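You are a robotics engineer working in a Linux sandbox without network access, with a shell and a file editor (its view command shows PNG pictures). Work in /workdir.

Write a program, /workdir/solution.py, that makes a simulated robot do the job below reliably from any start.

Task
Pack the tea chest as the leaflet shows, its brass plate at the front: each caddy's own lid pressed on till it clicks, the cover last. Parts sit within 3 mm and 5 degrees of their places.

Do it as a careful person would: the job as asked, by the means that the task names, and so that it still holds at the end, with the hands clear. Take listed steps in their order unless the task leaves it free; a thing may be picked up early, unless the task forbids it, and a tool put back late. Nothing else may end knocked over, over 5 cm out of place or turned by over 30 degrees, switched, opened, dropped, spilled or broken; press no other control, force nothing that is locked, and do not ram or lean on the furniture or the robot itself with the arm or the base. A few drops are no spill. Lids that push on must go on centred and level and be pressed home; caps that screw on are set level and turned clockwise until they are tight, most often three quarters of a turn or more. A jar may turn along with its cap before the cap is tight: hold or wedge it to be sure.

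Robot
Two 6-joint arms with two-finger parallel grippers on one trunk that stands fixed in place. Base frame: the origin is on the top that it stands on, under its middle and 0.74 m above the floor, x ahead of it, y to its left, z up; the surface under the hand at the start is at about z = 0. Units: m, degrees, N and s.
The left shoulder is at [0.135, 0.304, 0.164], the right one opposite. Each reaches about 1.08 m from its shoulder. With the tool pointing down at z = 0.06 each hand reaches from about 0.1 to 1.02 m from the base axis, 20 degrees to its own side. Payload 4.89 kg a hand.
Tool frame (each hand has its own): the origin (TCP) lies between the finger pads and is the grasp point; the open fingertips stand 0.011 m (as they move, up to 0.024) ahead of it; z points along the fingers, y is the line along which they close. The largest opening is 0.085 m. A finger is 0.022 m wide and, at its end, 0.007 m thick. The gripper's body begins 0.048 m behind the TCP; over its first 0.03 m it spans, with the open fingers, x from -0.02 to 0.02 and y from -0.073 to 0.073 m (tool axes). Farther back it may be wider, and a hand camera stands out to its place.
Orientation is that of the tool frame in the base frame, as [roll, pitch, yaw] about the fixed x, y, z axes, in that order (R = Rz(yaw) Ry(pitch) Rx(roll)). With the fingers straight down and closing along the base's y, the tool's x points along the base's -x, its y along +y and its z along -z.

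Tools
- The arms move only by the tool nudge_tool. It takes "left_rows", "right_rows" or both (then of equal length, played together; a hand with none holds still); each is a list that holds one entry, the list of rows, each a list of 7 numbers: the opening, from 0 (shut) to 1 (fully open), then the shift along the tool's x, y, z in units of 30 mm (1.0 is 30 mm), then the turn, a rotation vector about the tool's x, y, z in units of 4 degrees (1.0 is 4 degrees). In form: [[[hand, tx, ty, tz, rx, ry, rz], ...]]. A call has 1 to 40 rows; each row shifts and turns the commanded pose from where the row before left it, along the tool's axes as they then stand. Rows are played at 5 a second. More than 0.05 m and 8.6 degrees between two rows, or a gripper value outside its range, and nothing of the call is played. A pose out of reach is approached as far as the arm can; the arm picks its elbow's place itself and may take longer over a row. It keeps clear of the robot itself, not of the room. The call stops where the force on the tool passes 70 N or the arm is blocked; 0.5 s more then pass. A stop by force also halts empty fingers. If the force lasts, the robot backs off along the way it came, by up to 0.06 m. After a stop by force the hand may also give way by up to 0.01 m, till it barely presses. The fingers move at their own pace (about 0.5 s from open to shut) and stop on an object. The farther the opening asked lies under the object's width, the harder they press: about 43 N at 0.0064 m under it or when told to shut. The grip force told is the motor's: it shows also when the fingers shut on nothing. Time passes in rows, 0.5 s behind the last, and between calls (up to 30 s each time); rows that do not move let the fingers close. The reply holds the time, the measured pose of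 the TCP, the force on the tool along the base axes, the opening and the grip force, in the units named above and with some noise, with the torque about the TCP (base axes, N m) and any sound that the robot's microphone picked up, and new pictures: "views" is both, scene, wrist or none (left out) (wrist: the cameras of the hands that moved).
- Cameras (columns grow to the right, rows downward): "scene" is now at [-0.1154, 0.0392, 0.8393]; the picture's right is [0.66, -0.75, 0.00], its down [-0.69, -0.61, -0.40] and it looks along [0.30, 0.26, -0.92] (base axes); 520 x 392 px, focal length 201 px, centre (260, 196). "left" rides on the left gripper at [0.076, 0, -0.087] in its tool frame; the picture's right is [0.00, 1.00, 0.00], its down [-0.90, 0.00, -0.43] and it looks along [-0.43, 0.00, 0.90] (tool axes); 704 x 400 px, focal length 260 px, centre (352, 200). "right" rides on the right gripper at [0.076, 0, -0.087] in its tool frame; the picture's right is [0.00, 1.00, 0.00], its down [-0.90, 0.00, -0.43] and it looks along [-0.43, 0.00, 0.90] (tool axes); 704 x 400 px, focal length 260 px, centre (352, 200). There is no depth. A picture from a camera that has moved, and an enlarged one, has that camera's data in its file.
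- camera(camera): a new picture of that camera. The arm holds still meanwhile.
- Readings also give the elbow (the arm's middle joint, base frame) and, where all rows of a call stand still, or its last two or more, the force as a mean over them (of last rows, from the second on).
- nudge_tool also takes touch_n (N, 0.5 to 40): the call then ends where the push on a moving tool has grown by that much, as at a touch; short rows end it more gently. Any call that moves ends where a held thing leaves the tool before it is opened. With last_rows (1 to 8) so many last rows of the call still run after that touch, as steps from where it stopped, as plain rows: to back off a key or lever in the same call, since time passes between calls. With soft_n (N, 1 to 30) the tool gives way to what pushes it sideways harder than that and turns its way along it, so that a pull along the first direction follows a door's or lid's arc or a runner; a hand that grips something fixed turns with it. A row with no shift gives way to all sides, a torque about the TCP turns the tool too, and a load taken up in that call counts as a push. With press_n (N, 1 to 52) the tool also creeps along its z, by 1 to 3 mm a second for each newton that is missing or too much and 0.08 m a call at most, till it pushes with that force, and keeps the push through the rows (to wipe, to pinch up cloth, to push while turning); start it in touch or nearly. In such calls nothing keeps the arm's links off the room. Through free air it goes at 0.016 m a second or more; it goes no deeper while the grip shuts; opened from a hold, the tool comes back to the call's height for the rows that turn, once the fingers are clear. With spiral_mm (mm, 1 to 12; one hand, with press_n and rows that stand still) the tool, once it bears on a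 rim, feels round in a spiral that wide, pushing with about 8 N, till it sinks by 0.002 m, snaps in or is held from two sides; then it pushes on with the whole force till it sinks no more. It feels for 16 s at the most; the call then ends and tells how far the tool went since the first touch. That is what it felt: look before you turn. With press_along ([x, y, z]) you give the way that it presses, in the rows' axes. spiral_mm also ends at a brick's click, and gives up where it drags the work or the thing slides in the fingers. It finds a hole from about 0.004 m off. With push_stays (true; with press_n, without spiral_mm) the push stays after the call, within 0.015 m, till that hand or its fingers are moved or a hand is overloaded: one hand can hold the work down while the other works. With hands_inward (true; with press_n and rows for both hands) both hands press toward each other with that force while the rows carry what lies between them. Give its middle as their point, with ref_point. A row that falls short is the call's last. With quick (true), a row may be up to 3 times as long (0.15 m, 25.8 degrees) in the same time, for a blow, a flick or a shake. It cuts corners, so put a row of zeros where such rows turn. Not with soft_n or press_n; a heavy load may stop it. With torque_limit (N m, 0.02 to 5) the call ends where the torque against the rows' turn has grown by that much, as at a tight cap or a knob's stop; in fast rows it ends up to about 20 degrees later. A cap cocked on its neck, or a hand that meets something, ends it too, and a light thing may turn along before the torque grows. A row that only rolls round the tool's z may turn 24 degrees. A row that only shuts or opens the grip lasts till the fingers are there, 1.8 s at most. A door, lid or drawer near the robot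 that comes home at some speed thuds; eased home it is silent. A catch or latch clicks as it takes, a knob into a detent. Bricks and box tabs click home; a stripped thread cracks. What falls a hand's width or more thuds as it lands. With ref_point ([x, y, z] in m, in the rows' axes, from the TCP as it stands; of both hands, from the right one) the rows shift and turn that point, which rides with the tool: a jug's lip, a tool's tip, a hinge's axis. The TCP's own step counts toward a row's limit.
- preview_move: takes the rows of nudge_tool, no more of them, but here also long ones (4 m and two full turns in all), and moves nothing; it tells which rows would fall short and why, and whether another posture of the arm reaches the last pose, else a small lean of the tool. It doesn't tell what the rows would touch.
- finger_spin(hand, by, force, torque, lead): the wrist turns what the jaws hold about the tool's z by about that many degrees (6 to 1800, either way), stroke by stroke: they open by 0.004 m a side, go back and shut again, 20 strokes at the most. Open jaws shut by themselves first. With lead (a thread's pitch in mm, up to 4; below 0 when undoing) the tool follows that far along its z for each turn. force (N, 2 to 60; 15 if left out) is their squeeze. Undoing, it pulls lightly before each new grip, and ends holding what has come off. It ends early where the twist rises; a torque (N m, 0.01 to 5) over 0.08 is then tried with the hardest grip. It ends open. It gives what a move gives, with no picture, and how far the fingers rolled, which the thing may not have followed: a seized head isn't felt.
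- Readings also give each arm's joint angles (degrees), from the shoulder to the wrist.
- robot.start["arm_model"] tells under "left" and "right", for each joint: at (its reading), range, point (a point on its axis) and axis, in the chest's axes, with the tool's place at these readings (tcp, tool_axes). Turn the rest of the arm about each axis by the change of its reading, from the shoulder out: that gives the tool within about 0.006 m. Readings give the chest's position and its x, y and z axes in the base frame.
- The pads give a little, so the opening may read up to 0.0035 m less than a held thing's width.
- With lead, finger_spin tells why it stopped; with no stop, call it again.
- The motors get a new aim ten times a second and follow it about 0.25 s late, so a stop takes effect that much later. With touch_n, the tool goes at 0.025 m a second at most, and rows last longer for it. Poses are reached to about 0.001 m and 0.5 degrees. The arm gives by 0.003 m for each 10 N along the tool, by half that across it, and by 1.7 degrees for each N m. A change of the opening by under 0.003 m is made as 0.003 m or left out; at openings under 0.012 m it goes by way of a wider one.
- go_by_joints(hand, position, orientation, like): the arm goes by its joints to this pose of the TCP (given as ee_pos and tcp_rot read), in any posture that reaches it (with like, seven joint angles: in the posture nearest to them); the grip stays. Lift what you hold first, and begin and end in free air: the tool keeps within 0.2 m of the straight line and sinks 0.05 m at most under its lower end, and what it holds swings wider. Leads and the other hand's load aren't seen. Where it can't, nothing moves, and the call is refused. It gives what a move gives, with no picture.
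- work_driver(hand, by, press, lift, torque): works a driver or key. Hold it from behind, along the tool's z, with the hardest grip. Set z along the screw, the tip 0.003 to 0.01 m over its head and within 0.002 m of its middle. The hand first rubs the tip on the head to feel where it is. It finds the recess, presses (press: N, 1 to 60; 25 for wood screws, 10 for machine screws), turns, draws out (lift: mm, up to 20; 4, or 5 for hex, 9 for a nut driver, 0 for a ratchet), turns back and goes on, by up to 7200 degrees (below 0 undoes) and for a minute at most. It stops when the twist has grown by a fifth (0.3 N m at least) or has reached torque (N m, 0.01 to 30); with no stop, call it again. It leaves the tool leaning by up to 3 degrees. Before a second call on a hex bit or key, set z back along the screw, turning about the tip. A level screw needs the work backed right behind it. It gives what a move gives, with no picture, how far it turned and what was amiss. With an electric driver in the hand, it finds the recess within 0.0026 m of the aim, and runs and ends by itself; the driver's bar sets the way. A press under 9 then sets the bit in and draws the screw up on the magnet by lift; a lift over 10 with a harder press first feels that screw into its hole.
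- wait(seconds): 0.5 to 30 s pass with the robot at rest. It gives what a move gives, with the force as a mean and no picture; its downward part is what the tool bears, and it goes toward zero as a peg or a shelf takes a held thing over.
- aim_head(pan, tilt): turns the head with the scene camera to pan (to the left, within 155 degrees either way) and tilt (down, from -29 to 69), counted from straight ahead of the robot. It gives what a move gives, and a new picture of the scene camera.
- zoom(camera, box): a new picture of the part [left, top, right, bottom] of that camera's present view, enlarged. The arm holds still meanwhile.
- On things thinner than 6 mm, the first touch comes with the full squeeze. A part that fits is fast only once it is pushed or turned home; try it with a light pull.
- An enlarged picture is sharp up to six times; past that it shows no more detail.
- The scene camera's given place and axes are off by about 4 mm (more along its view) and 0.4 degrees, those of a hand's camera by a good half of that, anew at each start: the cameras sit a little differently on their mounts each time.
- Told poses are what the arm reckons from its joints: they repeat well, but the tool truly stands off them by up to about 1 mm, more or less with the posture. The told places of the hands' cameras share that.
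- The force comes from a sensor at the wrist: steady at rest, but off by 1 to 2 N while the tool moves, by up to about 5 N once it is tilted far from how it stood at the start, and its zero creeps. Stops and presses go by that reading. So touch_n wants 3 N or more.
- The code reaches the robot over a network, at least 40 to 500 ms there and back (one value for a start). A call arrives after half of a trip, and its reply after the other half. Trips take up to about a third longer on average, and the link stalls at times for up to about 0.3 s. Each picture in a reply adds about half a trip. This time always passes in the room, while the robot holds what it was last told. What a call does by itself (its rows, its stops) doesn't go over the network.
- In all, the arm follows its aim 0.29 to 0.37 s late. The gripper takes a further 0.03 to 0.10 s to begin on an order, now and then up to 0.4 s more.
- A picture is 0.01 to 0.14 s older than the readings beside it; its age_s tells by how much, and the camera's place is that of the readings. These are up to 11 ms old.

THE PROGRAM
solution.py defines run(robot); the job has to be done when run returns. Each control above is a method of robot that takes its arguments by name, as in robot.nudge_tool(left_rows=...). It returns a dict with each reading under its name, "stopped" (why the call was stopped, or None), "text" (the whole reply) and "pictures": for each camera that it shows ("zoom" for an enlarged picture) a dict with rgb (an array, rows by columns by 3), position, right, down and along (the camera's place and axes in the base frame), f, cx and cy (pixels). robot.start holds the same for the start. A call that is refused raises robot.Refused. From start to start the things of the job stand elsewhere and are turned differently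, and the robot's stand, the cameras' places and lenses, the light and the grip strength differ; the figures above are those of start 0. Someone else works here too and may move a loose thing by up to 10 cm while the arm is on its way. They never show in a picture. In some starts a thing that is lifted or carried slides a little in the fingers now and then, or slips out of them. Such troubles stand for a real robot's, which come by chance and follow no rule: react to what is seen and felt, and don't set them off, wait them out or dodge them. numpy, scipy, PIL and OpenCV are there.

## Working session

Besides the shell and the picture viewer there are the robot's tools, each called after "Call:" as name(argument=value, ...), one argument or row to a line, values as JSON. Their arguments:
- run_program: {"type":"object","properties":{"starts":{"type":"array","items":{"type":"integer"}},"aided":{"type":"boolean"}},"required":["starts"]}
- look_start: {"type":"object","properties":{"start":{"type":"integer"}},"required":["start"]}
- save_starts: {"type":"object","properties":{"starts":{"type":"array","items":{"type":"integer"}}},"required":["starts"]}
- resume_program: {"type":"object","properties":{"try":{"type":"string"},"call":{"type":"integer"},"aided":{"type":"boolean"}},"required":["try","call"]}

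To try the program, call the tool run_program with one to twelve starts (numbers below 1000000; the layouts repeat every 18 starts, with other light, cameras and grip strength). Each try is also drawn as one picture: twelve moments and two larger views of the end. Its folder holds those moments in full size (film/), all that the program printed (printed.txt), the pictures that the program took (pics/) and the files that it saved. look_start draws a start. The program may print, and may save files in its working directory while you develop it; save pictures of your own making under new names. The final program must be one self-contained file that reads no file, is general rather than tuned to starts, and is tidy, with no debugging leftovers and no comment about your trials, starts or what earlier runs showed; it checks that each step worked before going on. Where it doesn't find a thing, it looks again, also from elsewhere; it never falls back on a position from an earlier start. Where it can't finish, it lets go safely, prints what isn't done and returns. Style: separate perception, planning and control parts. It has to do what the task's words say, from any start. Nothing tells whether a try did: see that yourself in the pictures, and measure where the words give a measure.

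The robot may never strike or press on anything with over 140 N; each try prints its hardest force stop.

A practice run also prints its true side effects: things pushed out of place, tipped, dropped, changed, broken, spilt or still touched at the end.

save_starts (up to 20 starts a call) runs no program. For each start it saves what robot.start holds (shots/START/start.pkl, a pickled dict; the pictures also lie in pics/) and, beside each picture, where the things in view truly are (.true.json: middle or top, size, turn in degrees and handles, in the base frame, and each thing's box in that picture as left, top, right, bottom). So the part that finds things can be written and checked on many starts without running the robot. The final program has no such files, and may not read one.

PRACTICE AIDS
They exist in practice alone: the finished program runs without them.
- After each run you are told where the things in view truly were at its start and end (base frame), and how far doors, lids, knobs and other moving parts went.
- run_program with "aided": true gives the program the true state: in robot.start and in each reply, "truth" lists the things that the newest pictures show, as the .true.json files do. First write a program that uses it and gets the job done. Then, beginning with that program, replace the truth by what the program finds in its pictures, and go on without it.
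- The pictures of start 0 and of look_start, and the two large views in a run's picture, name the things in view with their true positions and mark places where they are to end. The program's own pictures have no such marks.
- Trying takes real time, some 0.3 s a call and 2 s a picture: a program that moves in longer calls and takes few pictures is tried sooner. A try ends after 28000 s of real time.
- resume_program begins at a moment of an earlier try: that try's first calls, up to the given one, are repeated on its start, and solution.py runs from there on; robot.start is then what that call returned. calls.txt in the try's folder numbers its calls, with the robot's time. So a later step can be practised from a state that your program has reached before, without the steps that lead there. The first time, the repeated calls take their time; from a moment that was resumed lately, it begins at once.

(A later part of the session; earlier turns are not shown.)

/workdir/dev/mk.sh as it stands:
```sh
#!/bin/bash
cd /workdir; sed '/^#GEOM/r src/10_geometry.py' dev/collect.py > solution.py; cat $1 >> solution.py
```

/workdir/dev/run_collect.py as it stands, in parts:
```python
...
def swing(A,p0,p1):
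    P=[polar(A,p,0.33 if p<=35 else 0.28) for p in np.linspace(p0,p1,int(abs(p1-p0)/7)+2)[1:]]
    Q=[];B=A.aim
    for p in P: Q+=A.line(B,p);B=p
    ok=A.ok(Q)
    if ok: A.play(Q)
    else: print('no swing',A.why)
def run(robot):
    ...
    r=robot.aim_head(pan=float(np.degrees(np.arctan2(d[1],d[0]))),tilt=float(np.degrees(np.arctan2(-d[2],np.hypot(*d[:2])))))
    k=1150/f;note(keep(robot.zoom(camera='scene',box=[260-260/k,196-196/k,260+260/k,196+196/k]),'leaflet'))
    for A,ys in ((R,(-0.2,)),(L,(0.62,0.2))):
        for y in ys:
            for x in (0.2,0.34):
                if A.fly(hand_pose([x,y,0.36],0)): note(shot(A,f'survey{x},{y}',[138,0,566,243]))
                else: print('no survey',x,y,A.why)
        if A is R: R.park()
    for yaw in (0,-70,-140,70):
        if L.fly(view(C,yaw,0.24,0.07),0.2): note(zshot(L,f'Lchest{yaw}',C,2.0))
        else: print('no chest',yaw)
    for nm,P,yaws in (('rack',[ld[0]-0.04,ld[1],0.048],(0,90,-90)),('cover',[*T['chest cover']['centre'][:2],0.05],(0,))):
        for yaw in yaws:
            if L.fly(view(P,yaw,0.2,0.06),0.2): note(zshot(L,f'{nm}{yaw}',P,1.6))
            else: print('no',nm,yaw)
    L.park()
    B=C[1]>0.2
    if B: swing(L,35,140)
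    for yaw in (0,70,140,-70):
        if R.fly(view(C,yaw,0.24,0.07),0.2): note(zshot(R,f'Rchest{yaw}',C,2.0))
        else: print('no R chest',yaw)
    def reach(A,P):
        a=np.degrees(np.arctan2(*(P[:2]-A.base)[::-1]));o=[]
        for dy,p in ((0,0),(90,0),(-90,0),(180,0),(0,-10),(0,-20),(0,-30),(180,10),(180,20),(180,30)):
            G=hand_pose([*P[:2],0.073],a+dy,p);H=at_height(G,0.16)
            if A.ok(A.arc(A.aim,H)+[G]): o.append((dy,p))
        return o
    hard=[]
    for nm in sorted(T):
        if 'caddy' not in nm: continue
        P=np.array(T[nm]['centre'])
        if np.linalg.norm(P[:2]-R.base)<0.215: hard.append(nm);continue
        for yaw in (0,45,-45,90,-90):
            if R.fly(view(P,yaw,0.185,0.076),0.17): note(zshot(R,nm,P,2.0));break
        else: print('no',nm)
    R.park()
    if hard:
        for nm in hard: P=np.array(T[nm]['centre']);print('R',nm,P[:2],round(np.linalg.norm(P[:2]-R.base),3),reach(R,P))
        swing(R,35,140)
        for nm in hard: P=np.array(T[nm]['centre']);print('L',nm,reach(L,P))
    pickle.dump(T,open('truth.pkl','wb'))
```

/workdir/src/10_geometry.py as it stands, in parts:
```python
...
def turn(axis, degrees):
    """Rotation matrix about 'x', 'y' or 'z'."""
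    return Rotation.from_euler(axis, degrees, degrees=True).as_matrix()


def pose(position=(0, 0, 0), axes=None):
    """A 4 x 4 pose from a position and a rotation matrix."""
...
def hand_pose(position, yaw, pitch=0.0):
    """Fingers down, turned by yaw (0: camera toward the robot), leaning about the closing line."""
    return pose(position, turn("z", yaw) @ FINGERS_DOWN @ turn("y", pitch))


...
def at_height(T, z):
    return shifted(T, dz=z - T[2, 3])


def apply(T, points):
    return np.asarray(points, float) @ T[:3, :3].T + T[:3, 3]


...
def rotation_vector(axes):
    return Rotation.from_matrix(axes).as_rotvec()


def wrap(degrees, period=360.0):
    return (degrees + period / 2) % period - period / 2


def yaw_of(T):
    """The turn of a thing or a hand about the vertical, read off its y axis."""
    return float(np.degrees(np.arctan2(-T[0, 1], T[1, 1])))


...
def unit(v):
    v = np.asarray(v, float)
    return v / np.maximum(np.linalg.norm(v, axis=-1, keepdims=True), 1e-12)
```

```bash
cd /workdir
cat > dev/collect.py <<'E'
import numpy as np, pickle, re, cv2
from scipy.spatial.transform import Rotation
inv=np.linalg.inv
FINGERS_DOWN=np.diag([-1.,1,-1])
#GEOM
class Arm:
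    def __init__(s,robot,side):
        s.robot=robot;s.side=side;s.sign=1 if side=='left' else -1;s.open=1.0
        s.base=np.array([0.06,0.42*s.sign]);s.take(robot.start);s.aim=s.T.copy()
    def take(s,r):
        s.r=r;s.T=pose(r[s.side+'_ee_pos'],Rotation.from_euler('xyz',r[s.side+'_tcp_rot'],degrees=True).as_matrix());s.gap=r[s.side+'_finger_gap'];s.F=np.array(r[s.side+'_wrist_force'])
    def polar(s,T):
        v=T[:2,3]-s.base;d=np.linalg.norm(v);a=np.degrees(np.arctan2(v[1],v[0]))
        h=a+s.sign*np.degrees(np.arcsin(min(1,0.127/d)))
        return a,d,h+wrap(yaw_of(T)-h)
    def arc(s,A,B,ring=0.29):
        a0,d0,y0=s.polar(A);a1,d1,y1=s.polar(B)
        t0=turn('z',-y0)@A[:3,:3];t1=turn('z',-y1)@B[:3,:3];rv=rotation_vector(t0.T@t1)
        def out(T,d): return pose([*(s.base+(T[:2,3]-s.base)*max(1,ring/d)),T[2,3]],T[:3,:3])
        A1,B1=out(A,d0),out(B,d1)
        t=np.linspace(0,1,400);P=A1[:3,3]+t[:,None]*(B1[:3,3]-A1[:3,3]);v=P[:,:2]-s.base
        P[:,:2]=s.base+unit(v)*np.maximum(np.linalg.norm(v,axis=1),ring)[:,None]
        L=np.r_[0,np.cumsum(np.linalg.norm(np.diff(P,axis=0),axis=1)+1e-9)]
        n=int(max(1,np.ceil(L[-1]/0.045),np.ceil((abs(y1-y0)+np.degrees(np.linalg.norm(rv)))/8)))
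        return (s.line(A,A1) if d0<ring else [])+[pose([np.interp(t*L[-1],L,P[:,k]) for k in range(3)],turn('z',y0+t*(y1-y0))@t0@Rotation.from_rotvec(rv*t).as_matrix()) for t in np.arange(1,n+1)/n]+(s.line(B1,B) if d1<ring else [])
    def line(s,A,B,step=0.04):
        rv=rotation_vector(A[:3,:3].T@B[:3,:3]);n=int(max(1,np.ceil(np.linalg.norm(B[:3,3]-A[:3,3])/step),np.ceil(np.degrees(np.linalg.norm(rv))/8)))
        return [pose(A[:3,3]+t*(B[:3,3]-A[:3,3]),A[:3,:3]@Rotation.from_rotvec(rv*t).as_matrix()) for t in np.arange(1,n+1)/n]
    def rows(s,P):
        A=s.aim;o=[]
        for B in P:
            D=inv(A)@B;o.append([float(v) for v in (s.open,*(D[:3,3]/0.03),*(np.degrees(rotation_vector(D[:3,:3]))/4))]);A=B
        return o
    def ok(s,P):
        P=P[::-1][::1+len(P)//40][::-1]
        t=s.robot.preview_move(**{s.side+'_rows':[s.rows(P)]})['text']
        s.why=f'[{len(P)} rows] '+t[t.find('(row'):][:110]
        return 'every row' in t
    def play(s,P,**k):
        for i in range(0,len(P),40):
            r=s.robot.nudge_tool(**{s.side+'_rows':[s.rows(P[i:i+40])]},**k);s.take(r);s.aim=P[i:i+40][-1]
            if r['stopped'] or 'press_n' in k:
                if 'touch_n' not in k: print('STOP',r['stopped'])
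                s.aim=s.T.copy();break
        return r
    def fly(s,B,z=0.15):
        z=max(z,B[2,3]);P=[]
        A=s.aim
        if A[2,3]<z-0.03: P=s.line(A,at_height(A,z));A=P[-1]
        P+=s.arc(A,at_height(B,z))
        if B[2,3]<z: P+=s.line(P[-1],B)
        if not s.ok(P): return False
        s.play(P+[B]);return True
    def to(s,B,step=0.04,**k): return s.play(s.line(s.aim,B,step),**k)
    def park(s,phi=35,r=0.33):
        a=s.sign*phi;return s.fly(hand_pose([*(s.base+r*np.array([np.cos(np.radians(a)),np.sin(np.radians(a))])),0.36],a),0.36)
    def away(s): return s.park() and s.park(110,0.29) and s.park(155,0.5)
    def back(s): return s.park(110,0.29) and s.park()
    def grip(s,gap):
        s.open=float(np.clip(gap/0.085,0,1));return s.play([s.aim])
SHOTS=[]
def keep(r,name,arm=None):
    q=dict(list(r['pictures'].values())[0]);q['name']=name;q['truth']=r.get('truth')
    q['rgb']=cv2.imencode('.png',q['rgb'])[1]
    if arm: q.update(tcp=arm.T.copy(),gap=arm.gap,side=arm.side)
    SHOTS.append(q);pickle.dump(SHOTS,open('shots.pkl','wb'));return q
def shot(arm,name,box=None):
    return keep(arm.robot.camera(camera=arm.side) if box is None else arm.robot.zoom(camera=arm.side,box=[float(b) for b in box]),name,arm)
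def zshot(arm,name,P,k):
    c=apply(inv(arm.T),P)-[0.076,0,-0.087];al=c@[-.43,0,.903];u=352+260*c[1]/al;v=200+260*(c@[-.903,0,-.43])/al
    u=np.clip(u,352/k,704-352/k);v=np.clip(v,200/k,400-200/k)
    return shot(arm,name,[u-352/k,v-200/k,u+352/k,v+200/k])
def view(P,yaw,height,back):
    return hand_pose(np.array(P)+turn('z',yaw)@[0.076-back,0,height-0.087],yaw)
E
python3 - <<'E'
s=open('/workdir/dev/run_collect.py').read()
s=s[s.index('def run'):]
s=s.replace("swing(L,35,140)","assert L.away(),L.why").replace("swing(R,35,140)","assert R.away(),R.why")
s=s.replace("print('no chest',yaw)","print('no chest',yaw,L.why)").replace("print('no',nm,yaw)","print('no',nm,yaw,L.why)").replace("print('no R chest',yaw)","print('no R chest',yaw,R.why)").replace("print('no',nm)","print('no',nm,R.why)")
s=s.replace("((0,0),(90,0),(-90,0),(180,0),(0,-10),(0,-20),(0,-30),(180,10),(180,20),(180,30))","((0,0),(180,0),(0,10),(0,20),(180,-10),(180,-20))")
s=s.replace("for yaw in (0,70,140,-70):","for yaw in (0,70,140):").replace("for yaw in (0,-70,-140,70):","for yaw in (0,-70,70):")
open('/workdir/dev/run_collect.py','w').write(s)
E
dev/mk.sh dev/run_collect.py
```

```text
(no output)
```

Call:
run_program(
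  starts=[0,1,9,17],
  aided=true,
)

```text
start 0: the program crashed; ended at 75 s after 50 calls; force stops 0; side effects: none; picture: runs/017_start0/film.png
truly, at the start (base frame, m): long divider middle [0.237, 0.62, 0.026], turned -90.0 degrees; short divider middle [0.197, 0.62, 0.026], turned -90.0 degrees; short divider middle [0.157, 0.62, 0.026], turned -90.0 degrees; green tea caddy middle [0.223, 0.137, 0.03], turned -2.0 degrees; red tea caddy middle [0.061, 0.156, 0.03], turned 16.0 degrees; yellow tea caddy middle [0.242, 0.204, 0.03], turned -90.0 degrees; blue tea caddy middle [0.101, 0.233, 0.03], turned -81.0 degrees; white tea caddy middle [0.183, 0.057, 0.03], turned -105.0 degrees; black tea caddy middle [0.135, 0.147, 0.03], turned -99.0 degrees; chest cover middle [0.339, 0.668, 0.037], turned -96.0 degrees; green caddy lid middle [0.288, 0.023, 0.008], turned -91.0 degrees; red caddy lid middle [0.31, 0.221, 0.008], turned -100.0 degrees; yellow caddy lid middle [0.374, 0.298, 0.008], turned -9.0 degrees; blue caddy lid middle [0.38, 0.133, 0.008], turned -95.0 degrees; white caddy lid middle [0.392, 0.22, 0.008], turned -87.0 degrees; black caddy lid middle [0.374, 0.388, 0.008], turned -83.0 degrees
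truly, at the end (base frame, m): green tea caddy middle [0.223, 0.137, 0.03], turned -2.0 degrees; red tea caddy middle [0.061, 0.156, 0.03], turned 16.0 degrees; yellow tea caddy middle [0.242, 0.204, 0.03], turned -90.0 degrees; blue tea caddy middle [0.101, 0.233, 0.03], turned -81.0 degrees; white tea caddy middle [0.183, 0.057, 0.03], turned -105.0 degrees; black tea caddy middle [0.135, 0.147, 0.03], turned -99.0 degrees; chest cover middle [0.339, 0.668, 0.037], turned -96.0 degrees; green caddy lid middle [0.288, 0.023, 0.008], turned -91.0 degrees; red caddy lid middle [0.31, 0.221, 0.008], turned -100.0 degrees; yellow caddy lid middle [0.374, 0.298, 0.008], turned -9.0 degrees; blue caddy lid middle [0.38, 0.133, 0.008], turned -95.0 degrees; white caddy lid middle [0.392, 0.22, 0.008], turned -87.0 degrees; black caddy lid middle [0.374, 0.388, 0.008], turned -83.0 degrees; strap arm middle [0.017, 1.007, 0.068], turned 0.0 degrees; head band middle [0.162, 0.945, 0.043], turned -90.0 degrees; strap arm middle [0.077, 1.007, 0.068], turned 0.0 degrees
no chest -70 [16 rows] (row 15: the arm would meet the robot's body; short by 0.009 m and 0.0 degrees; no clear posture reaches the l
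no rack -90 [28 rows] (row 27: joint 6 at its end (1 is at the shoulder); short by 0.017 m and 0.0 degrees; another posture of the a
Traceback (most recent call last):
  File "solution.py", line 173, in run
    if B: assert L.away(),L.why
                 ~~~~~~^^
AssertionError: [8 rows] (row 8: joint 1 at its end (1 is at the shoulder); short by 0.012 m and 1.0 degrees; another posture of the ar

start 1: the program crashed; ended at 63 s after 54 calls; force stops 0; side effects: none; picture: runs/017_start1/film.png
truly, at the start (base frame, m): long divider middle [0.287, 0.62, 0.026], turned -90.0 degrees; short divider middle [0.247, 0.62, 0.026], turned -90.0 degrees; short divider middle [0.207, 0.62, 0.026], turned -90.0 degrees; green tea caddy middle [0.289, 0.148, 0.03], turned -81.0 degrees; red tea caddy middle [0.122, 0.161, 0.03], turned -88.0 degrees; yellow tea caddy middle [0.291, 0.241, 0.03], turned -83.0 degrees; blue tea caddy middle [0.162, 0.347, 0.03], turned -84.0 degrees; white tea caddy middle [0.202, 0.036, 0.03], turned -119.0 degrees; black tea caddy middle [0.197, 0.146, 0.03], turned -78.0 degrees; chest cover middle [0.414, 0.61, 0.037], turned -95.0 degrees; green caddy lid middle [0.299, 0.019, 0.008], turned -52.0 degrees; red caddy lid middle [0.375, 0.225, 0.008], turned -101.0 degrees; yellow caddy lid middle [0.433, 0.304, 0.008], turned -103.0 degrees; blue caddy lid middle [0.393, 0.149, 0.008], turned -95.0 degrees; white caddy lid middle [0.457, 0.225, 0.008], turned -81.0 degrees; black caddy lid middle [0.434, 0.453, 0.008], turned -110.0 degrees
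truly, at the end (base frame, m): long divider middle [0.287, 0.62, 0.026], turned -90.0 degrees; short divider middle [0.247, 0.62, 0.026], turned -90.0 degrees; short divider middle [0.207, 0.62, 0.026], turned -90.0 degrees; green tea caddy middle [0.289, 0.148, 0.03], turned -81.0 degrees; red tea caddy middle [0.122, 0.161, 0.03], turned -88.0 degrees; yellow tea caddy middle [0.291, 0.241, 0.03], turned -83.0 degrees; blue tea caddy middle [0.162, 0.347, 0.03], turned -84.0 degrees; white tea caddy middle [0.202, 0.036, 0.03], turned -119.0 degrees; black tea caddy middle [0.197, 0.146, 0.03], turned -78.0 degrees; chest cover middle [0.414, 0.61, 0.037], turned -95.0 degrees; green caddy lid middle [0.299, 0.019, 0.008], turned -52.0 degrees; red caddy lid middle [0.375, 0.225, 0.008], turned -101.0 degrees; yellow caddy lid middle [0.433, 0.304, 0.008], turned -103.0 degrees; blue caddy lid middle [0.393, 0.149, 0.008], turned -95.0 degrees; white caddy lid middle [0.457, 0.225, 0.008], turned -81.0 degrees; black caddy lid middle [0.434, 0.453, 0.008], turned -110.0 degrees
Traceback (most recent call last):
  File "solution.py", line 173, in run
    if B: assert L.away(),L.why
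                 ~~~~~~^^
AssertionError: [8 rows] (row 8: joint 1 at its end (1 is at the shoulder); short by 0.012 m and 1.0 degrees; another posture of the ar

start 9: the program crashed; ended at 63 s after 54 calls; force stops 0; side effects: none; picture: runs/017_start9/film.png
truly, at the start (base frame, m): long divider middle [0.337, 0.67, 0.026], turned -90.0 degrees; short divider middle [0.297, 0.67, 0.026], turned -90.0 degrees; short divider middle [0.257, 0.67, 0.026], turned -90.0 degrees; green tea caddy middle [0.337, 0.2, 0.03], turned -90.0 degrees; red tea caddy middle [0.177, 0.161, 0.03], turned -86.0 degrees; yellow tea caddy middle [0.332, 0.289, 0.03], turned -90.0 degrees; blue tea caddy middle [0.21, 0.306, 0.03], turned -76.0 degrees; white tea caddy middle [0.276, 0.099, 0.03], turned -80.0 degrees; black tea caddy middle [0.254, 0.2, 0.03], turned -90.0 degrees; chest cover middle [0.431, 0.669, 0.037], turned -96.0 degrees; green caddy lid middle [0.495, 0.105, 0.008], turned -105.0 degrees; red caddy lid middle [0.429, 0.284, 0.008], turned -96.0 degrees; yellow caddy lid middle [0.449, 0.364, 0.008], turned -96.0 degrees; blue caddy lid middle [0.431, 0.189, 0.008], turned -76.0 degrees; white caddy lid middle [0.511, 0.242, 0.008], turned -112.0 degrees; black caddy lid middle [0.45, 0.43, 0.008], turned -90.0 degrees
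truly, at the end (base frame, m): long divider middle [0.337, 0.67, 0.026], turned -90.0 degrees; short divider middle [0.297, 0.67, 0.026], turned -90.0 degrees; short divider middle [0.257, 0.67, 0.026], turned -90.0 degrees; green tea caddy middle [0.337, 0.2, 0.03], turned -90.0 degrees; red tea caddy middle [0.177, 0.161, 0.03], turned -86.0 degrees; yellow tea caddy middle [0.332, 0.289, 0.03], turned -90.0 degrees; blue tea caddy middle [0.21, 0.306, 0.03], turned -76.0 degrees; white tea caddy middle [0.276, 0.099, 0.03], turned -80.0 degrees; black tea caddy middle [0.254, 0.2, 0.03], turned -90.0 degrees; chest cover middle [0.431, 0.669, 0.037], turned -96.0 degrees; green caddy lid middle [0.495, 0.105, 0.008], turned -105.0 degrees; red caddy lid middle [0.429, 0.284, 0.008], turned -96.0 degrees; yellow caddy lid middle [0.449, 0.364, 0.008], turned -96.0 degrees; blue caddy lid middle [0.431, 0.189, 0.008], turned -76.0 degrees; white caddy lid middle [0.511, 0.242, 0.008], turned -112.0 degrees; black caddy lid middle [0.45, 0.43, 0.008], turned -90.0 degrees
Traceback (most recent call last):
  File "solution.py", line 173, in run
    if B: assert L.away(),L.why
                 ~~~~~~^^
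AssertionError: [8 rows] (row 8: joint 1 at its end (1 is at the shoulder); short by 0.012 m and 1.0 degrees; another posture of the ar

start 17: the program crashed; ended at 119 s after 104 calls; force stops 0; side effects: none; picture: runs/017_start17/film.png
truly, at the start (base frame, m): long divider middle [0.287, 0.22, 0.026], turned -90.0 degrees; short divider middle [0.247, 0.22, 0.026], turned -90.0 degrees; short divider middle [0.207, 0.22, 0.026], turned -90.0 degrees; green tea caddy middle [0.301, -0.261, 0.03], turned 4.0 degrees; red tea caddy middle [0.205, -0.319, 0.03], turned -90.0 degrees; yellow tea caddy middle [0.292, -0.153, 0.03], turned -100.0 degrees; blue tea caddy middle [0.119, -0.056, 0.03], turned -94.0 degrees; white tea caddy middle [0.275, -0.372, 0.03], turned -77.0 degrees; black tea caddy middle [0.137, -0.152, 0.03], turned -97.0 degrees; chest cover middle [0.409, 0.239, 0.037], turned -94.0 degrees; green caddy lid middle [0.4, -0.36, 0.008], turned -94.0 degrees; red caddy lid middle [0.367, -0.175, 0.008], turned -90.0 degrees; yellow caddy lid middle [0.405, -0.103, 0.008], turned -113.0 degrees; blue caddy lid middle [0.411, -0.263, 0.008], turned -95.0 degrees; white caddy lid middle [0.445, -0.19, 0.008], turned -99.0 degrees; black caddy lid middle [0.458, 0.013, 0.008], turned -91.0 degrees
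truly, at the end (base frame, m): long divider middle [0.287, 0.22, 0.026], turned -90.0 degrees; short divider middle [0.247, 0.22, 0.026], turned -90.0 degrees; short divider middle [0.207, 0.22, 0.026], turned -90.0 degrees; green tea caddy middle [0.301, -0.261, 0.03], turned 4.0 degrees; red tea caddy middle [0.205, -0.319, 0.03], turned -90.0 degrees; yellow tea caddy middle [0.292, -0.153, 0.03], turned -100.0 degrees; blue tea caddy middle [0.119, -0.056, 0.03], turned -94.0 degrees; white tea caddy middle [0.275, -0.372, 0.03], turned -77.0 degrees; black tea caddy middle [0.137, -0.152, 0.03], turned -97.0 degrees; chest cover middle [0.409, 0.239, 0.037], turned -94.0 degrees; green caddy lid middle [0.4, -0.36, 0.008], turned -94.0 degrees; red caddy lid middle [0.367, -0.175, 0.008], turned -90.0 degrees; yellow caddy lid middle [0.405, -0.103, 0.008], turned -113.0 degrees; blue caddy lid middle [0.411, -0.263, 0.008], turned -95.0 degrees; white caddy lid middle [0.445, -0.19, 0.008], turned -99.0 degrees; black caddy lid middle [0.458, 0.013, 0.008], turned -91.0 degrees
R red tea caddy [ 0.205 -0.319] 0.177 [(0, 10), (0, 20), (180, -10), (180, -20)]
Traceback (most recent call last):
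  File "solution.py", line 194, in run
    assert R.away(),R.why
           ~~~~~~^^
AssertionError: [8 rows] (row 8: joint 1 at its end (1 is at the shoulder); short by 0.017 m and 2.0 degrees; another posture of the ar
```

```bash
cd /workdir; sed -i 's/s.park(155,0.5)/s.park(140,0.5)/' dev/collect.py; dev/mk.sh dev/run_collect.py
```

```text
(no output)
```

Call:
run_program(
  starts=[0,1,2,5,6,7,8,9,10,11],
  aided=true,
)

```text
start 0: the program ran to its end; ended at 154 s after 98 calls; force stops 0; side effects: none; picture: runs/018_start0/film.png
truly, at the start (base frame, m): long divider middle [0.237, 0.62, 0.026], turned -90.0 degrees; short divider middle [0.197, 0.62, 0.026], turned -90.0 degrees; short divider middle [0.157, 0.62, 0.026], turned -90.0 degrees; green tea caddy middle [0.223, 0.137, 0.03], turned -2.0 degrees; red tea caddy middle [0.061, 0.156, 0.03], turned 16.0 degrees; yellow tea caddy middle [0.242, 0.204, 0.03], turned -90.0 degrees; blue tea caddy middle [0.101, 0.233, 0.03], turned -81.0 degrees; white tea caddy middle [0.183, 0.057, 0.03], turned -105.0 degrees; black tea caddy middle [0.135, 0.147, 0.03], turned -99.0 degrees; chest cover middle [0.339, 0.668, 0.037], turned -96.0 degrees; green caddy lid middle [0.288, 0.023, 0.008], turned -91.0 degrees; red caddy lid middle [0.31, 0.221, 0.008], turned -100.0 degrees; yellow caddy lid middle [0.374, 0.298, 0.008], turned -9.0 degrees; blue caddy lid middle [0.38, 0.133, 0.008], turned -95.0 degrees; white caddy lid middle [0.392, 0.22, 0.008], turned -87.0 degrees; black caddy lid middle [0.374, 0.388, 0.008], turned -83.0 degrees
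truly, at the end (base frame, m): long divider middle [0.237, 0.62, 0.026], turned -90.0 degrees; green tea caddy middle [0.223, 0.137, 0.03], turned -2.0 degrees; red tea caddy middle [0.061, 0.156, 0.03], turned 16.0 degrees; yellow tea caddy middle [0.242, 0.204, 0.03], turned -90.0 degrees; blue tea caddy middle [0.101, 0.233, 0.03], turned -81.0 degrees; white tea caddy middle [0.183, 0.057, 0.03], turned -105.0 degrees; black tea caddy middle [0.135, 0.147, 0.03], turned -99.0 degrees; chest cover middle [0.339, 0.668, 0.037], turned -96.0 degrees; green caddy lid middle [0.288, 0.023, 0.008], turned -91.0 degrees; red caddy lid middle [0.31, 0.221, 0.008], turned -100.0 degrees; yellow caddy lid middle [0.374, 0.298, 0.008], turned -9.0 degrees; blue caddy lid middle [0.38, 0.133, 0.008], turned -95.0 degrees; white caddy lid middle [0.392, 0.22, 0.008], turned -87.0 degrees; black caddy lid middle [0.374, 0.388, 0.008], turned -83.0 degrees
no chest -70 [16 rows] (row 15: the arm would meet the robot's body; short by 0.009 m and 0.0 degrees; no clear posture reaches the l
no rack -90 [28 rows] (row 27: joint 6 at its end (1 is at the shoulder); short by 0.017 m and 0.0 degrees; another posture of the a

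start 1: the program ran to its end; ended at 116 s after 106 calls; force stops 0; side effects: none; picture: runs/018_start1/film.png
truly, at the start (base frame, m): long divider middle [0.287, 0.62, 0.026], turned -90.0 degrees; short divider middle [0.247, 0.62, 0.026], turned -90.0 degrees; short divider middle [0.207, 0.62, 0.026], turned -90.0 degrees; green tea caddy middle [0.289, 0.148, 0.03], turned -81.0 degrees; red tea caddy middle [0.122, 0.161, 0.03], turned -88.0 degrees; yellow tea caddy middle [0.291, 0.241, 0.03], turned -83.0 degrees; blue tea caddy middle [0.162, 0.347, 0.03], turned -84.0 degrees; white tea caddy middle [0.202, 0.036, 0.03], turned -119.0 degrees; black tea caddy middle [0.197, 0.146, 0.03], turned -78.0 degrees; chest cover middle [0.414, 0.61, 0.037], turned -95.0 degrees; green caddy lid middle [0.299, 0.019, 0.008], turned -52.0 degrees; red caddy lid middle [0.375, 0.225, 0.008], turned -101.0 degrees; yellow caddy lid middle [0.433, 0.304, 0.008], turned -103.0 degrees; blue caddy lid middle [0.393, 0.149, 0.008], turned -95.0 degrees; white caddy lid middle [0.457, 0.225, 0.008], turned -81.0 degrees; black caddy lid middle [0.434, 0.453, 0.008], turned -110.0 degrees
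truly, at the end (base frame, m): long divider middle [0.287, 0.62, 0.026], turned -90.0 degrees; short divider middle [0.247, 0.62, 0.026], turned -90.0 degrees; short divider middle [0.207, 0.62, 0.026], turned -90.0 degrees; green tea caddy middle [0.289, 0.148, 0.03], turned -81.0 degrees; red tea caddy middle [0.122, 0.161, 0.03], turned -88.0 degrees; yellow tea caddy middle [0.291, 0.241, 0.03], turned -83.0 degrees; blue tea caddy middle [0.162, 0.347, 0.03], turned -84.0 degrees; white tea caddy middle [0.202, 0.036, 0.03], turned -119.0 degrees; black tea caddy middle [0.197, 0.146, 0.03], turned -78.0 degrees; chest cover middle [0.414, 0.61, 0.037], turned -95.0 degrees; green caddy lid middle [0.299, 0.019, 0.008], turned -52.0 degrees; red caddy lid middle [0.375, 0.225, 0.008], turned -101.0 degrees; yellow caddy lid middle [0.433, 0.304, 0.008], turned -103.0 degrees; blue caddy lid middle [0.393, 0.149, 0.008], turned -95.0 degrees; white caddy lid middle [0.457, 0.225, 0.008], turned -81.0 degrees; black caddy lid middle [0.434, 0.453, 0.008], turned -110.0 degrees
no black caddy lid [31 rows] (row 14: joint 3 at its end (1 is at the shoulder); short by 0.005 m and 4.0 degrees; no clear posture reaches
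no blue tea caddy [16 rows] (row 15: the arm would meet the other arm; short by 0.013 m and 0.0 degrees; no clear posture reaches the last

start 2: the program ran to its end; ended at 129 s after 104 calls; force stops 0; side effects: none; picture: runs/018_start2/film.png
truly, at the start (base frame, m): long divider middle [0.287, 0.62, 0.026], turned -90.0 degrees; short divider middle [0.247, 0.62, 0.026], turned -90.0 degrees; short divider middle [0.207, 0.62, 0.026], turned -90.0 degrees; green tea caddy middle [0.294, 0.144, 0.03], turned -80.0 degrees; red tea caddy middle [0.108, 0.195, 0.03], turned -62.0 degrees; yellow tea caddy middle [0.293, 0.239, 0.03], turned -93.0 degrees; blue tea caddy middle [0.209, 0.233, 0.03], turned -73.0 degrees; white tea caddy middle [0.227, 0.048, 0.03], turned -38.0 degrees; black tea caddy middle [0.214, 0.139, 0.03], turned -77.0 degrees; chest cover middle [0.384, 0.649, 0.037], turned -83.0 degrees; green caddy lid middle [0.333, 0.067, 0.008], turned -80.0 degrees; red caddy lid middle [0.36, 0.233, 0.008], turned -85.0 degrees; yellow caddy lid middle [0.429, 0.311, 0.008], turned -87.0 degrees; blue caddy lid middle [0.397, 0.147, 0.008], turned -80.0 degrees; white caddy lid middle [0.445, 0.223, 0.008], turned -72.0 degrees; black caddy lid middle [0.408, 0.477, 0.008], turned -116.0 degrees
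truly, at the end (base frame, m): long divider middle [0.287, 0.62, 0.026], turned -90.0 degrees; short divider middle [0.247, 0.62, 0.026], turned -90.0 degrees; short divider middle [0.207, 0.62, 0.026], turned -90.0 degrees; green tea caddy middle [0.294, 0.144, 0.03], turned -80.0 degrees; red tea caddy middle [0.108, 0.195, 0.03], turned -62.0 degrees; yellow tea caddy middle [0.293, 0.239, 0.03], turned -93.0 degrees; blue tea caddy middle [0.209, 0.233, 0.03], turned -73.0 degrees; white tea caddy middle [0.227, 0.048, 0.03], turned -38.0 degrees; black tea caddy middle [0.214, 0.139, 0.03], turned -77.0 degrees; chest cover middle [0.384, 0.649, 0.037], turned -83.0 degrees; green caddy lid middle [0.333, 0.067, 0.008], turned -80.0 degrees; red caddy lid middle [0.36, 0.233, 0.008], turned -85.0 degrees; yellow caddy lid middle [0.429, 0.311, 0.008], turned -87.0 degrees; blue caddy lid middle [0.397, 0.147, 0.008], turned -80.0 degrees; white caddy lid middle [0.445, 0.223, 0.008], turned -72.0 degrees; black caddy lid middle [0.408, 0.477, 0.008], turned -116.0 degrees
no black caddy lid [31 rows] (row 12: joint 3 at its end (1 is at the shoulder); short by 0.004 m and 4.0 degrees; no clear posture reaches

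start 5: the program ran to its end; ended at 121 s after 111 calls; force stops 0; side effects: none; picture: runs/018_start5/film.png
truly, at the start (base frame, m): long divider middle [0.287, 0.22, 0.026], turned -90.0 degrees; short divider middle [0.247, 0.22, 0.026], turned -90.0 degrees; short divider middle [0.207, 0.22, 0.026], turned -90.0 degrees; green tea caddy middle [0.298, -0.258, 0.03], turned -83.0 degrees; red tea caddy middle [0.119, -0.219, 0.03], turned -73.0 degrees; yellow tea caddy middle [0.282, -0.177, 0.03], turned -89.0 degrees; blue tea caddy middle [0.118, -0.109, 0.03], turned -86.0 degrees; white tea caddy middle [0.293, -0.344, 0.03], turned -92.0 degrees; black tea caddy middle [0.196, -0.16, 0.03], turned -68.0 degrees; chest cover middle [0.383, 0.329, 0.037], turned 93.0 degrees; green caddy lid middle [0.367, -0.345, 0.008], turned -83.0 degrees; red caddy lid middle [0.383, -0.182, 0.008], turned -92.0 degrees; yellow caddy lid middle [0.443, -0.1, 0.008], turned 172.0 degrees; blue caddy lid middle [0.4, -0.269, 0.008], turned -98.0 degrees; white caddy lid middle [0.447, -0.18, 0.008], turned -90.0 degrees; black caddy lid middle [0.44, -0.007, 0.008], turned -105.0 degrees
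truly, at the end (base frame, m): long divider middle [0.287, 0.22, 0.026], turned -90.0 degrees; short divider middle [0.247, 0.22, 0.026], turned -90.0 degrees; short divider middle [0.207, 0.22, 0.026], turned -90.0 degrees; green tea caddy middle [0.298, -0.258, 0.03], turned -83.0 degrees; red tea caddy middle [0.119, -0.219, 0.03], turned -73.0 degrees; yellow tea caddy middle [0.282, -0.177, 0.03], turned -89.0 degrees; blue tea caddy middle [0.118, -0.109, 0.03], turned -86.0 degrees; white tea caddy middle [0.293, -0.344, 0.03], turned -92.0 degrees; black tea caddy middle [0.196, -0.16, 0.03], turned -68.0 degrees; chest cover middle [0.383, 0.329, 0.037], turned 93.0 degrees; green caddy lid middle [0.367, -0.345, 0.008], turned -83.0 degrees; red caddy lid middle [0.383, -0.182, 0.008], turned -92.0 degrees; yellow caddy lid middle [0.443, -0.1, 0.008], turned 172.0 degrees; blue caddy lid middle [0.4, -0.269, 0.008], turned -98.0 degrees; white caddy lid middle [0.447, -0.18, 0.008], turned -90.0 degrees; black caddy lid middle [0.44, -0.007, 0.008], turned -105.0 degrees
R red tea caddy [ 0.119 -0.219] 0.209 [(0, 0), (180, 0), (0, 10), (0, 20), (180, -10), (180, -20)]
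L red tea caddy [(0, 0), (180, 0), (0, 10), (0, 20), (180, -10), (180, -20)]

start 6: the program ran to its end; ended at 153 s after 111 calls; force stops 0; side effects: none; picture: runs/018_start6/film.png
truly, at the start (base frame, m): long divider middle [0.287, 0.22, 0.026], turned -90.0 degrees; short divider middle [0.247, 0.22, 0.026], turned -90.0 degrees; short divider middle [0.207, 0.22, 0.026], turned -90.0 degrees; green tea caddy middle [0.29, -0.244, 0.03], turned -85.0 degrees; red tea caddy middle [0.067, -0.197, 0.03], turned -17.0 degrees; yellow tea caddy middle [0.281, -0.16, 0.03], turned -80.0 degrees; blue tea caddy middle [0.115, -0.113, 0.03], turned -102.0 degrees; white tea caddy middle [0.198, -0.363, 0.03], turned -65.0 degrees; black tea caddy middle [0.167, -0.228, 0.03], turned -115.0 degrees; chest cover middle [0.374, 0.201, 0.037], turned -90.0 degrees; green caddy lid middle [0.396, -0.34, 0.008], turned -120.0 degrees; red caddy lid middle [0.372, -0.176, 0.008], turned -83.0 degrees; yellow caddy lid middle [0.412, -0.1, 0.008], turned -90.0 degrees; blue caddy lid middle [0.444, -0.254, 0.008], turned -64.0 degrees; white caddy lid middle [0.447, -0.18, 0.008], turned -90.0 degrees; black caddy lid middle [0.423, -0.02, 0.008], turned 164.0 degrees
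truly, at the end (base frame, m): long divider middle [0.287, 0.22, 0.026], turned -90.0 degrees; short divider middle [0.247, 0.22, 0.026], turned -90.0 degrees; short divider middle [0.207, 0.22, 0.026], turned -90.0 degrees; green tea caddy middle [0.29, -0.244, 0.03], turned -85.0 degrees; red tea caddy middle [0.067, -0.197, 0.03], turned -17.0 degrees; yellow tea caddy middle [0.281, -0.16, 0.03], turned -80.0 degrees; blue tea caddy middle [0.115, -0.113, 0.03], turned -102.0 degrees; white tea caddy middle [0.198, -0.363, 0.03], turned -65.0 degrees; black tea caddy middle [0.167, -0.228, 0.03], turned -115.0 degrees; chest cover middle [0.374, 0.201, 0.037], turned -90.0 degrees; green caddy lid middle [0.396, -0.34, 0.008], turned -120.0 degrees; red caddy lid middle [0.372, -0.176, 0.008], turned -83.0 degrees; yellow caddy lid middle [0.412, -0.1, 0.008], turned -90.0 degrees; blue caddy lid middle [0.444, -0.254, 0.008], turned -64.0 degrees; white caddy lid middle [0.447, -0.18, 0.008], turned -90.0 degrees; black caddy lid middle [0.423, -0.02, 0.008], turned 164.0 degrees
R white tea caddy [ 0.198 -0.363] 0.149 []
L white tea caddy []

start 7: the program ran to its end; ended at 107 s after 98 calls; force stops 0; side effects: none; picture: runs/018_start7/film.png
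truly, at the start (base frame, m): long divider middle [0.287, 0.67, 0.026], turned -90.0 degrees; short divider middle [0.247, 0.67, 0.026], turned -90.0 degrees; short divider middle [0.207, 0.67, 0.026], turned -90.0 degrees; green tea caddy middle [0.302, 0.204, 0.03], turned -95.0 degrees; red tea caddy middle [0.091, 0.168, 0.03], turned -69.0 degrees; yellow tea caddy middle [0.298, 0.285, 0.03], turned -81.0 degrees; blue tea caddy middle [0.156, 0.3, 0.03], turned -79.0 degrees; white tea caddy middle [0.266, 0.124, 0.03], turned -54.0 degrees; black tea caddy middle [0.188, 0.172, 0.03], turned -88.0 degrees; chest cover middle [0.385, 0.643, 0.037], turned -90.0 degrees; green caddy lid middle [0.442, 0.133, 0.008], turned -92.0 degrees; red caddy lid middle [0.375, 0.285, 0.008], turned -8.0 degrees; yellow caddy lid middle [0.408, 0.355, 0.008], turned 92.0 degrees; blue caddy lid middle [0.392, 0.203, 0.008], turned -90.0 degrees; white caddy lid middle [0.448, 0.271, 0.008], turned -96.0 degrees; black caddy lid middle [0.405, 0.43, 0.008], turned -111.0 degrees
truly, at the end (base frame, m): long divider middle [0.287, 0.67, 0.026], turned -90.0 degrees; short divider middle [0.247, 0.67, 0.026], turned -90.0 degrees; short divider middle [0.207, 0.67, 0.026], turned -90.0 degrees; green tea caddy middle [0.302, 0.204, 0.03], turned -95.0 degrees; red tea caddy middle [0.091, 0.168, 0.03], turned -69.0 degrees; yellow tea caddy middle [0.298, 0.285, 0.03], turned -81.0 degrees; blue tea caddy middle [0.156, 0.3, 0.03], turned -79.0 degrees; white tea caddy middle [0.266, 0.124, 0.03], turned -54.0 degrees; black tea caddy middle [0.188, 0.172, 0.03], turned -88.0 degrees; chest cover middle [0.385, 0.643, 0.037], turned -90.0 degrees; green caddy lid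 middle [0.442, 0.133, 0.008], turned -92.0 degrees; red caddy lid middle [0.375, 0.285, 0.008], turned -8.0 degrees; yellow caddy lid middle [0.408, 0.355, 0.008], turned 92.0 degrees; blue caddy lid middle [0.392, 0.203, 0.008], turned -90.0 degrees; white caddy lid middle [0.448, 0.271, 0.008], turned -96.0 degrees; black caddy lid middle [0.405, 0.43, 0.008], turned -111.0 degrees
no R chest 0 [25 rows] (row 24: joint 3 at its end (1 is at the shoulder); short by 0.008 m and 0.0 degrees; no clear posture reaches
no R chest 70 [25 rows] (row 24: joint 3 at its end (1 is at the shoulder); short by 0.012 m and 1.0 degrees; no clear posture reaches
no R chest 140 [25 rows] (row 24: joint 3 at its end (1 is at the shoulder); short by 0.009 m and 1.0 degrees; no clear posture reaches
no black caddy lid [26 rows] (row 24: joint 3 at its end (1 is at the shoulder); short by 0.031 m and 2.0 degrees; no clear posture reaches

start 8: the program ran to its end; ended at 150 s after 111 calls; force stops 0; side effects: none; picture: runs/018_start8/film.png
truly, at the start (base frame, m): long divider middle [0.337, 0.27, 0.026], turned -90.0 degrees; short divider middle [0.297, 0.27, 0.026], turned -90.0 degrees; short divider middle [0.257, 0.27, 0.026], turned -90.0 degrees; green tea caddy middle [0.332, -0.21, 0.03], turned -92.0 degrees; red tea caddy middle [0.135, -0.248, 0.03], turned -58.0 degrees; yellow tea caddy middle [0.334, -0.122, 0.03], turned -94.0 degrees; blue tea caddy middle [0.16, 0.001, 0.03], turned -124.0 degrees; white tea caddy middle [0.34, -0.317, 0.03], turned -63.0 degrees; black tea caddy middle [0.248, -0.238, 0.03], turned -98.0 degrees; chest cover middle [0.436, 0.259, 0.037], turned -93.0 degrees; green caddy lid middle [0.488,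 -0.223, 0.008], turned -86.0 degrees; red caddy lid middle [0.407, -0.119, 0.008], turned -91.0 degrees; yellow caddy lid middle [0.458, -0.054, 0.008], turned -92.0 degrees; blue caddy lid middle [0.405, -0.207, 0.008], turned -81.0 degrees; white caddy lid middle [0.476, -0.123, 0.008], turned -78.0 degrees; black caddy lid middle [0.47, 0.088, 0.008], turned 22.0 degrees
truly, at the end (base frame, m): long divider middle [0.337, 0.27, 0.026], turned -90.0 degrees; short divider middle [0.297, 0.27, 0.026], turned -90.0 degrees; short divider middle [0.257, 0.27, 0.026], turned -90.0 degrees; green tea caddy middle [0.332, -0.21, 0.03], turned -92.0 degrees; red tea caddy middle [0.135, -0.248, 0.03], turned -58.0 degrees; yellow tea caddy middle [0.334, -0.122, 0.03], turned -94.0 degrees; blue tea caddy middle [0.16, 0.001, 0.03], turned -124.0 degrees; white tea caddy middle [0.34, -0.317, 0.03], turned -63.0 degrees; black tea caddy middle [0.248, -0.238, 0.03], turned -98.0 degrees; chest cover middle [0.436, 0.259, 0.037], turned -93.0 degrees; green caddy lid middle [0.488, -0.223, 0.008], turned -86.0 degrees; red caddy lid middle [0.407, -0.119, 0.008], turned -91.0 degrees; yellow caddy lid middle [0.458, -0.054, 0.008], turned -92.0 degrees; blue caddy lid middle [0.405, -0.207, 0.008], turned -81.0 degrees; white caddy lid middle [0.476, -0.123, 0.008], turned -78.0 degrees; black caddy lid middle [0.47, 0.088, 0.008], turned 22.0 degrees
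R red tea caddy [ 0.135 -0.248] 0.188 [(0, 10), (0, 20), (180, -10), (180, -20)]
L red tea caddy [(0, 0), (180, 0), (0, 10), (0, 20), (180, -10), (180, -20)]

start 9: the program ran to its end; ended at 109 s after 98 calls; force stops 0; side effects: none; picture: runs/018_start9/film.png
truly, at the start (base frame, m): long divider middle [0.337, 0.67, 0.026], turned -90.0 degrees; short divider middle [0.297, 0.67, 0.026], turned -90.0 degrees; short divider middle [0.257, 0.67, 0.026], turned -90.0 degrees; green tea caddy middle [0.337, 0.2, 0.03], turned -90.0 degrees; red tea caddy middle [0.177, 0.161, 0.03], turned -86.0 degrees; yellow tea caddy middle [0.332, 0.289, 0.03], turned -90.0 degrees; blue tea caddy middle [0.21, 0.306, 0.03], turned -76.0 degrees; white tea caddy middle [0.276, 0.099, 0.03], turned -80.0 degrees; black tea caddy middle [0.254, 0.2, 0.03], turned -90.0 degrees; chest cover middle [0.431, 0.669, 0.037], turned -96.0 degrees; green caddy lid middle [0.495, 0.105, 0.008], turned -105.0 degrees; red caddy lid middle [0.429, 0.284, 0.008], turned -96.0 degrees; yellow caddy lid middle [0.449, 0.364, 0.008], turned -96.0 degrees; blue caddy lid middle [0.431, 0.189, 0.008], turned -76.0 degrees; white caddy lid middle [0.511, 0.242, 0.008], turned -112.0 degrees; black caddy lid middle [0.45, 0.43, 0.008], turned -90.0 degrees
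truly, at the end (base frame, m): long divider middle [0.337, 0.67, 0.026], turned -90.0 degrees; short divider middle [0.297, 0.67, 0.026], turned -90.0 degrees; short divider middle [0.257, 0.67, 0.026], turned -90.0 degrees; green tea caddy middle [0.337, 0.2, 0.03], turned -90.0 degrees; red tea caddy middle [0.177, 0.161, 0.03], turned -86.0 degrees; yellow tea caddy middle [0.332, 0.289, 0.03], turned -90.0 degrees; blue tea caddy middle [0.21, 0.306, 0.03], turned -76.0 degrees; white tea caddy middle [0.276, 0.099, 0.03], turned -80.0 degrees; black tea caddy middle [0.254, 0.2, 0.03], turned -90.0 degrees; chest cover middle [0.431, 0.669, 0.037], turned -96.0 degrees; green caddy lid middle [0.495, 0.105, 0.008], turned -105.0 degrees; red caddy lid middle [0.429, 0.284, 0.008], turned -96.0 degrees; yellow caddy lid middle [0.449, 0.364, 0.008], turned -96.0 degrees; blue caddy lid middle [0.431, 0.189, 0.008], turned -76.0 degrees; white caddy lid middle [0.511, 0.242, 0.008], turned -112.0 degrees; black caddy lid middle [0.45, 0.43, 0.008], turned -90.0 degrees
no R chest 0 [25 rows] (row 24: joint 3 at its end (1 is at the shoulder); short by 0.023 m and 1.0 degrees; no clear posture reaches
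no R chest 70 [25 rows] (row 24: joint 3 at its end (1 is at the shoulder); short by 0.028 m and 3.0 degrees; no clear posture reaches
no R chest 140 [25 rows] (row 24: joint 3 at its end (1 is at the shoulder); short by 0.024 m and 4.0 degrees; no clear posture reaches
no black caddy lid [26 rows] (row 23: joint 3 at its end (1 is at the shoulder); short by 0.008 m and 0.0 degrees; no clear posture reaches

start 10: the program ran to its end; ended at 121 s after 120 calls; force stops 0; side effects: none; picture: runs/018_start10/film.png
truly, at the start (base frame, m): long divider middle [0.287, 0.22, 0.026], turned -90.0 degrees; short divider middle [0.247, 0.22, 0.026], turned -90.0 degrees; short divider middle [0.207, 0.22, 0.026], turned -90.0 degrees; green tea caddy middle [0.296, -0.259, 0.03], turned -90.0 degrees; red tea caddy middle [0.075, -0.249, 0.03], turned -75.0 degrees; yellow tea caddy middle [0.28, -0.162, 0.03], turned -83.0 degrees; blue tea caddy middle [0.159, -0.075, 0.03], turned -105.0 degrees; white tea caddy middle [0.203, -0.335, 0.03], turned -67.0 degrees; black tea caddy middle [0.211, -0.24, 0.03], turned -115.0 degrees; chest cover middle [0.389, 0.218, 0.037], turned -85.0 degrees; green caddy lid middle [0.367, -0.349, 0.008], turned -105.0 degrees; red caddy lid middle [0.373, -0.179, 0.008], turned -87.0 degrees; yellow caddy lid middle [0.436, -0.107, 0.008], turned -72.0 degrees; blue caddy lid middle [0.397, -0.259, 0.008], turned -79.0 degrees; white caddy lid middle [0.447, -0.18, 0.008], turned -90.0 degrees; black caddy lid middle [0.42, 0.04, 0.008], turned -106.0 degrees
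truly, at the end (base frame, m): long divider middle [0.287, 0.22, 0.026], turned -90.0 degrees; short divider middle [0.247, 0.22, 0.026], turned -90.0 degrees; short divider middle [0.207, 0.22, 0.026], turned -90.0 degrees; green tea caddy middle [0.296, -0.259, 0.03], turned -90.0 degrees; red tea caddy middle [0.075, -0.249, 0.03], turned -75.0 degrees; yellow tea caddy middle [0.28, -0.162, 0.03], turned -83.0 degrees; blue tea caddy middle [0.159, -0.075, 0.03], turned -105.0 degrees; white tea caddy middle [0.203, -0.335, 0.03], turned -67.0 degrees; black tea caddy middle [0.211, -0.24, 0.03], turned -115.0 degrees; chest cover middle [0.389, 0.218, 0.037], turned -85.0 degrees; green caddy lid middle [0.367, -0.349, 0.008], turned -105.0 degrees; red caddy lid middle [0.373, -0.179, 0.008], turned -87.0 degrees; yellow caddy lid middle [0.436, -0.107, 0.008], turned -72.0 degrees; blue caddy lid middle [0.397, -0.259, 0.008], turned -79.0 degrees; white caddy lid middle [0.447, -0.18, 0.008], turned -90.0 degrees; black caddy lid middle [0.42, 0.04, 0.008], turned -106.0 degrees
R red tea caddy [ 0.075 -0.249] 0.172 [(0, 20), (180, -20)]
R white tea caddy [ 0.203 -0.335] 0.166 [(0, 20), (180, -20)]
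L red tea caddy [(0, 0), (180, 0), (0, 10), (0, 20)]
L white tea caddy [(0, 0), (180, 0), (0, 10), (0, 20), (180, -10), (180, -20)]

start 11: the program ran to its end; ended at 122 s after 111 calls; force stops 0; side effects: none; picture: runs/018_start11/film.png
truly, at the start (base frame, m): long divider middle [0.337, 0.27, 0.026], turned -90.0 degrees; short divider middle [0.297, 0.27, 0.026], turned -90.0 degrees; short divider middle [0.257, 0.27, 0.026], turned -90.0 degrees; green tea caddy middle [0.332, -0.205, 0.03], turned -180.0 degrees; red tea caddy middle [0.143, -0.246, 0.03], turned -75.0 degrees; yellow tea caddy middle [0.34, -0.12, 0.03], turned -88.0 degrees; blue tea caddy middle [0.176, -0.071, 0.03], turned -70.0 degrees; white tea caddy middle [0.245, -0.295, 0.03], turned -102.0 degrees; black tea caddy middle [0.197, -0.15, 0.03], turned -66.0 degrees; chest cover middle [0.424, 0.285, 0.037], turned -89.0 degrees; green caddy lid middle [0.422, -0.302, 0.008], turned 176.0 degrees; red caddy lid middle [0.409, -0.129, 0.008], turned -99.0 degrees; yellow caddy lid middle [0.459, -0.039, 0.008], turned -83.0 degrees; blue caddy lid middle [0.441, -0.228, 0.008], turned -94.0 degrees; white caddy lid middle [0.478, -0.157, 0.008], turned 178.0 degrees; black caddy lid middle [0.461, 0.08, 0.008], turned -101.0 degrees
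truly, at the end (base frame, m): long divider middle [0.337, 0.27, 0.026], turned -90.0 degrees; short divider middle [0.297, 0.27, 0.026], turned -90.0 degrees; short divider middle [0.257, 0.27, 0.026], turned -90.0 degrees; green tea caddy middle [0.332, -0.205, 0.03], turned -180.0 degrees; red tea caddy middle [0.143, -0.246, 0.03], turned -75.0 degrees; yellow tea caddy middle [0.34, -0.12, 0.03], turned -88.0 degrees; blue tea caddy middle [0.176, -0.071, 0.03], turned -70.0 degrees; white tea caddy middle [0.245, -0.295, 0.03], turned -102.0 degrees; black tea caddy middle [0.197, -0.15, 0.03], turned -66.0 degrees; chest cover middle [0.424, 0.285, 0.037], turned -89.0 degrees; green caddy lid middle [0.422, -0.302, 0.008], turned 176.0 degrees; red caddy lid middle [0.409, -0.129, 0.008], turned -99.0 degrees; yellow caddy lid middle [0.459, -0.039, 0.008], turned -83.0 degrees; blue caddy lid middle [0.441, -0.228, 0.008], turned -94.0 degrees; white caddy lid middle [0.478, -0.157, 0.008], turned 178.0 degrees; black caddy lid middle [0.461, 0.08, 0.008], turned -101.0 degrees
R red tea caddy [ 0.143 -0.246] 0.193 [(0, 10), (0, 20), (180, -10), (180, -20)]
L red tea caddy [(0, 0), (180, 0), (0, 10), (0, 20), (180, -10), (180, -20)]
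```

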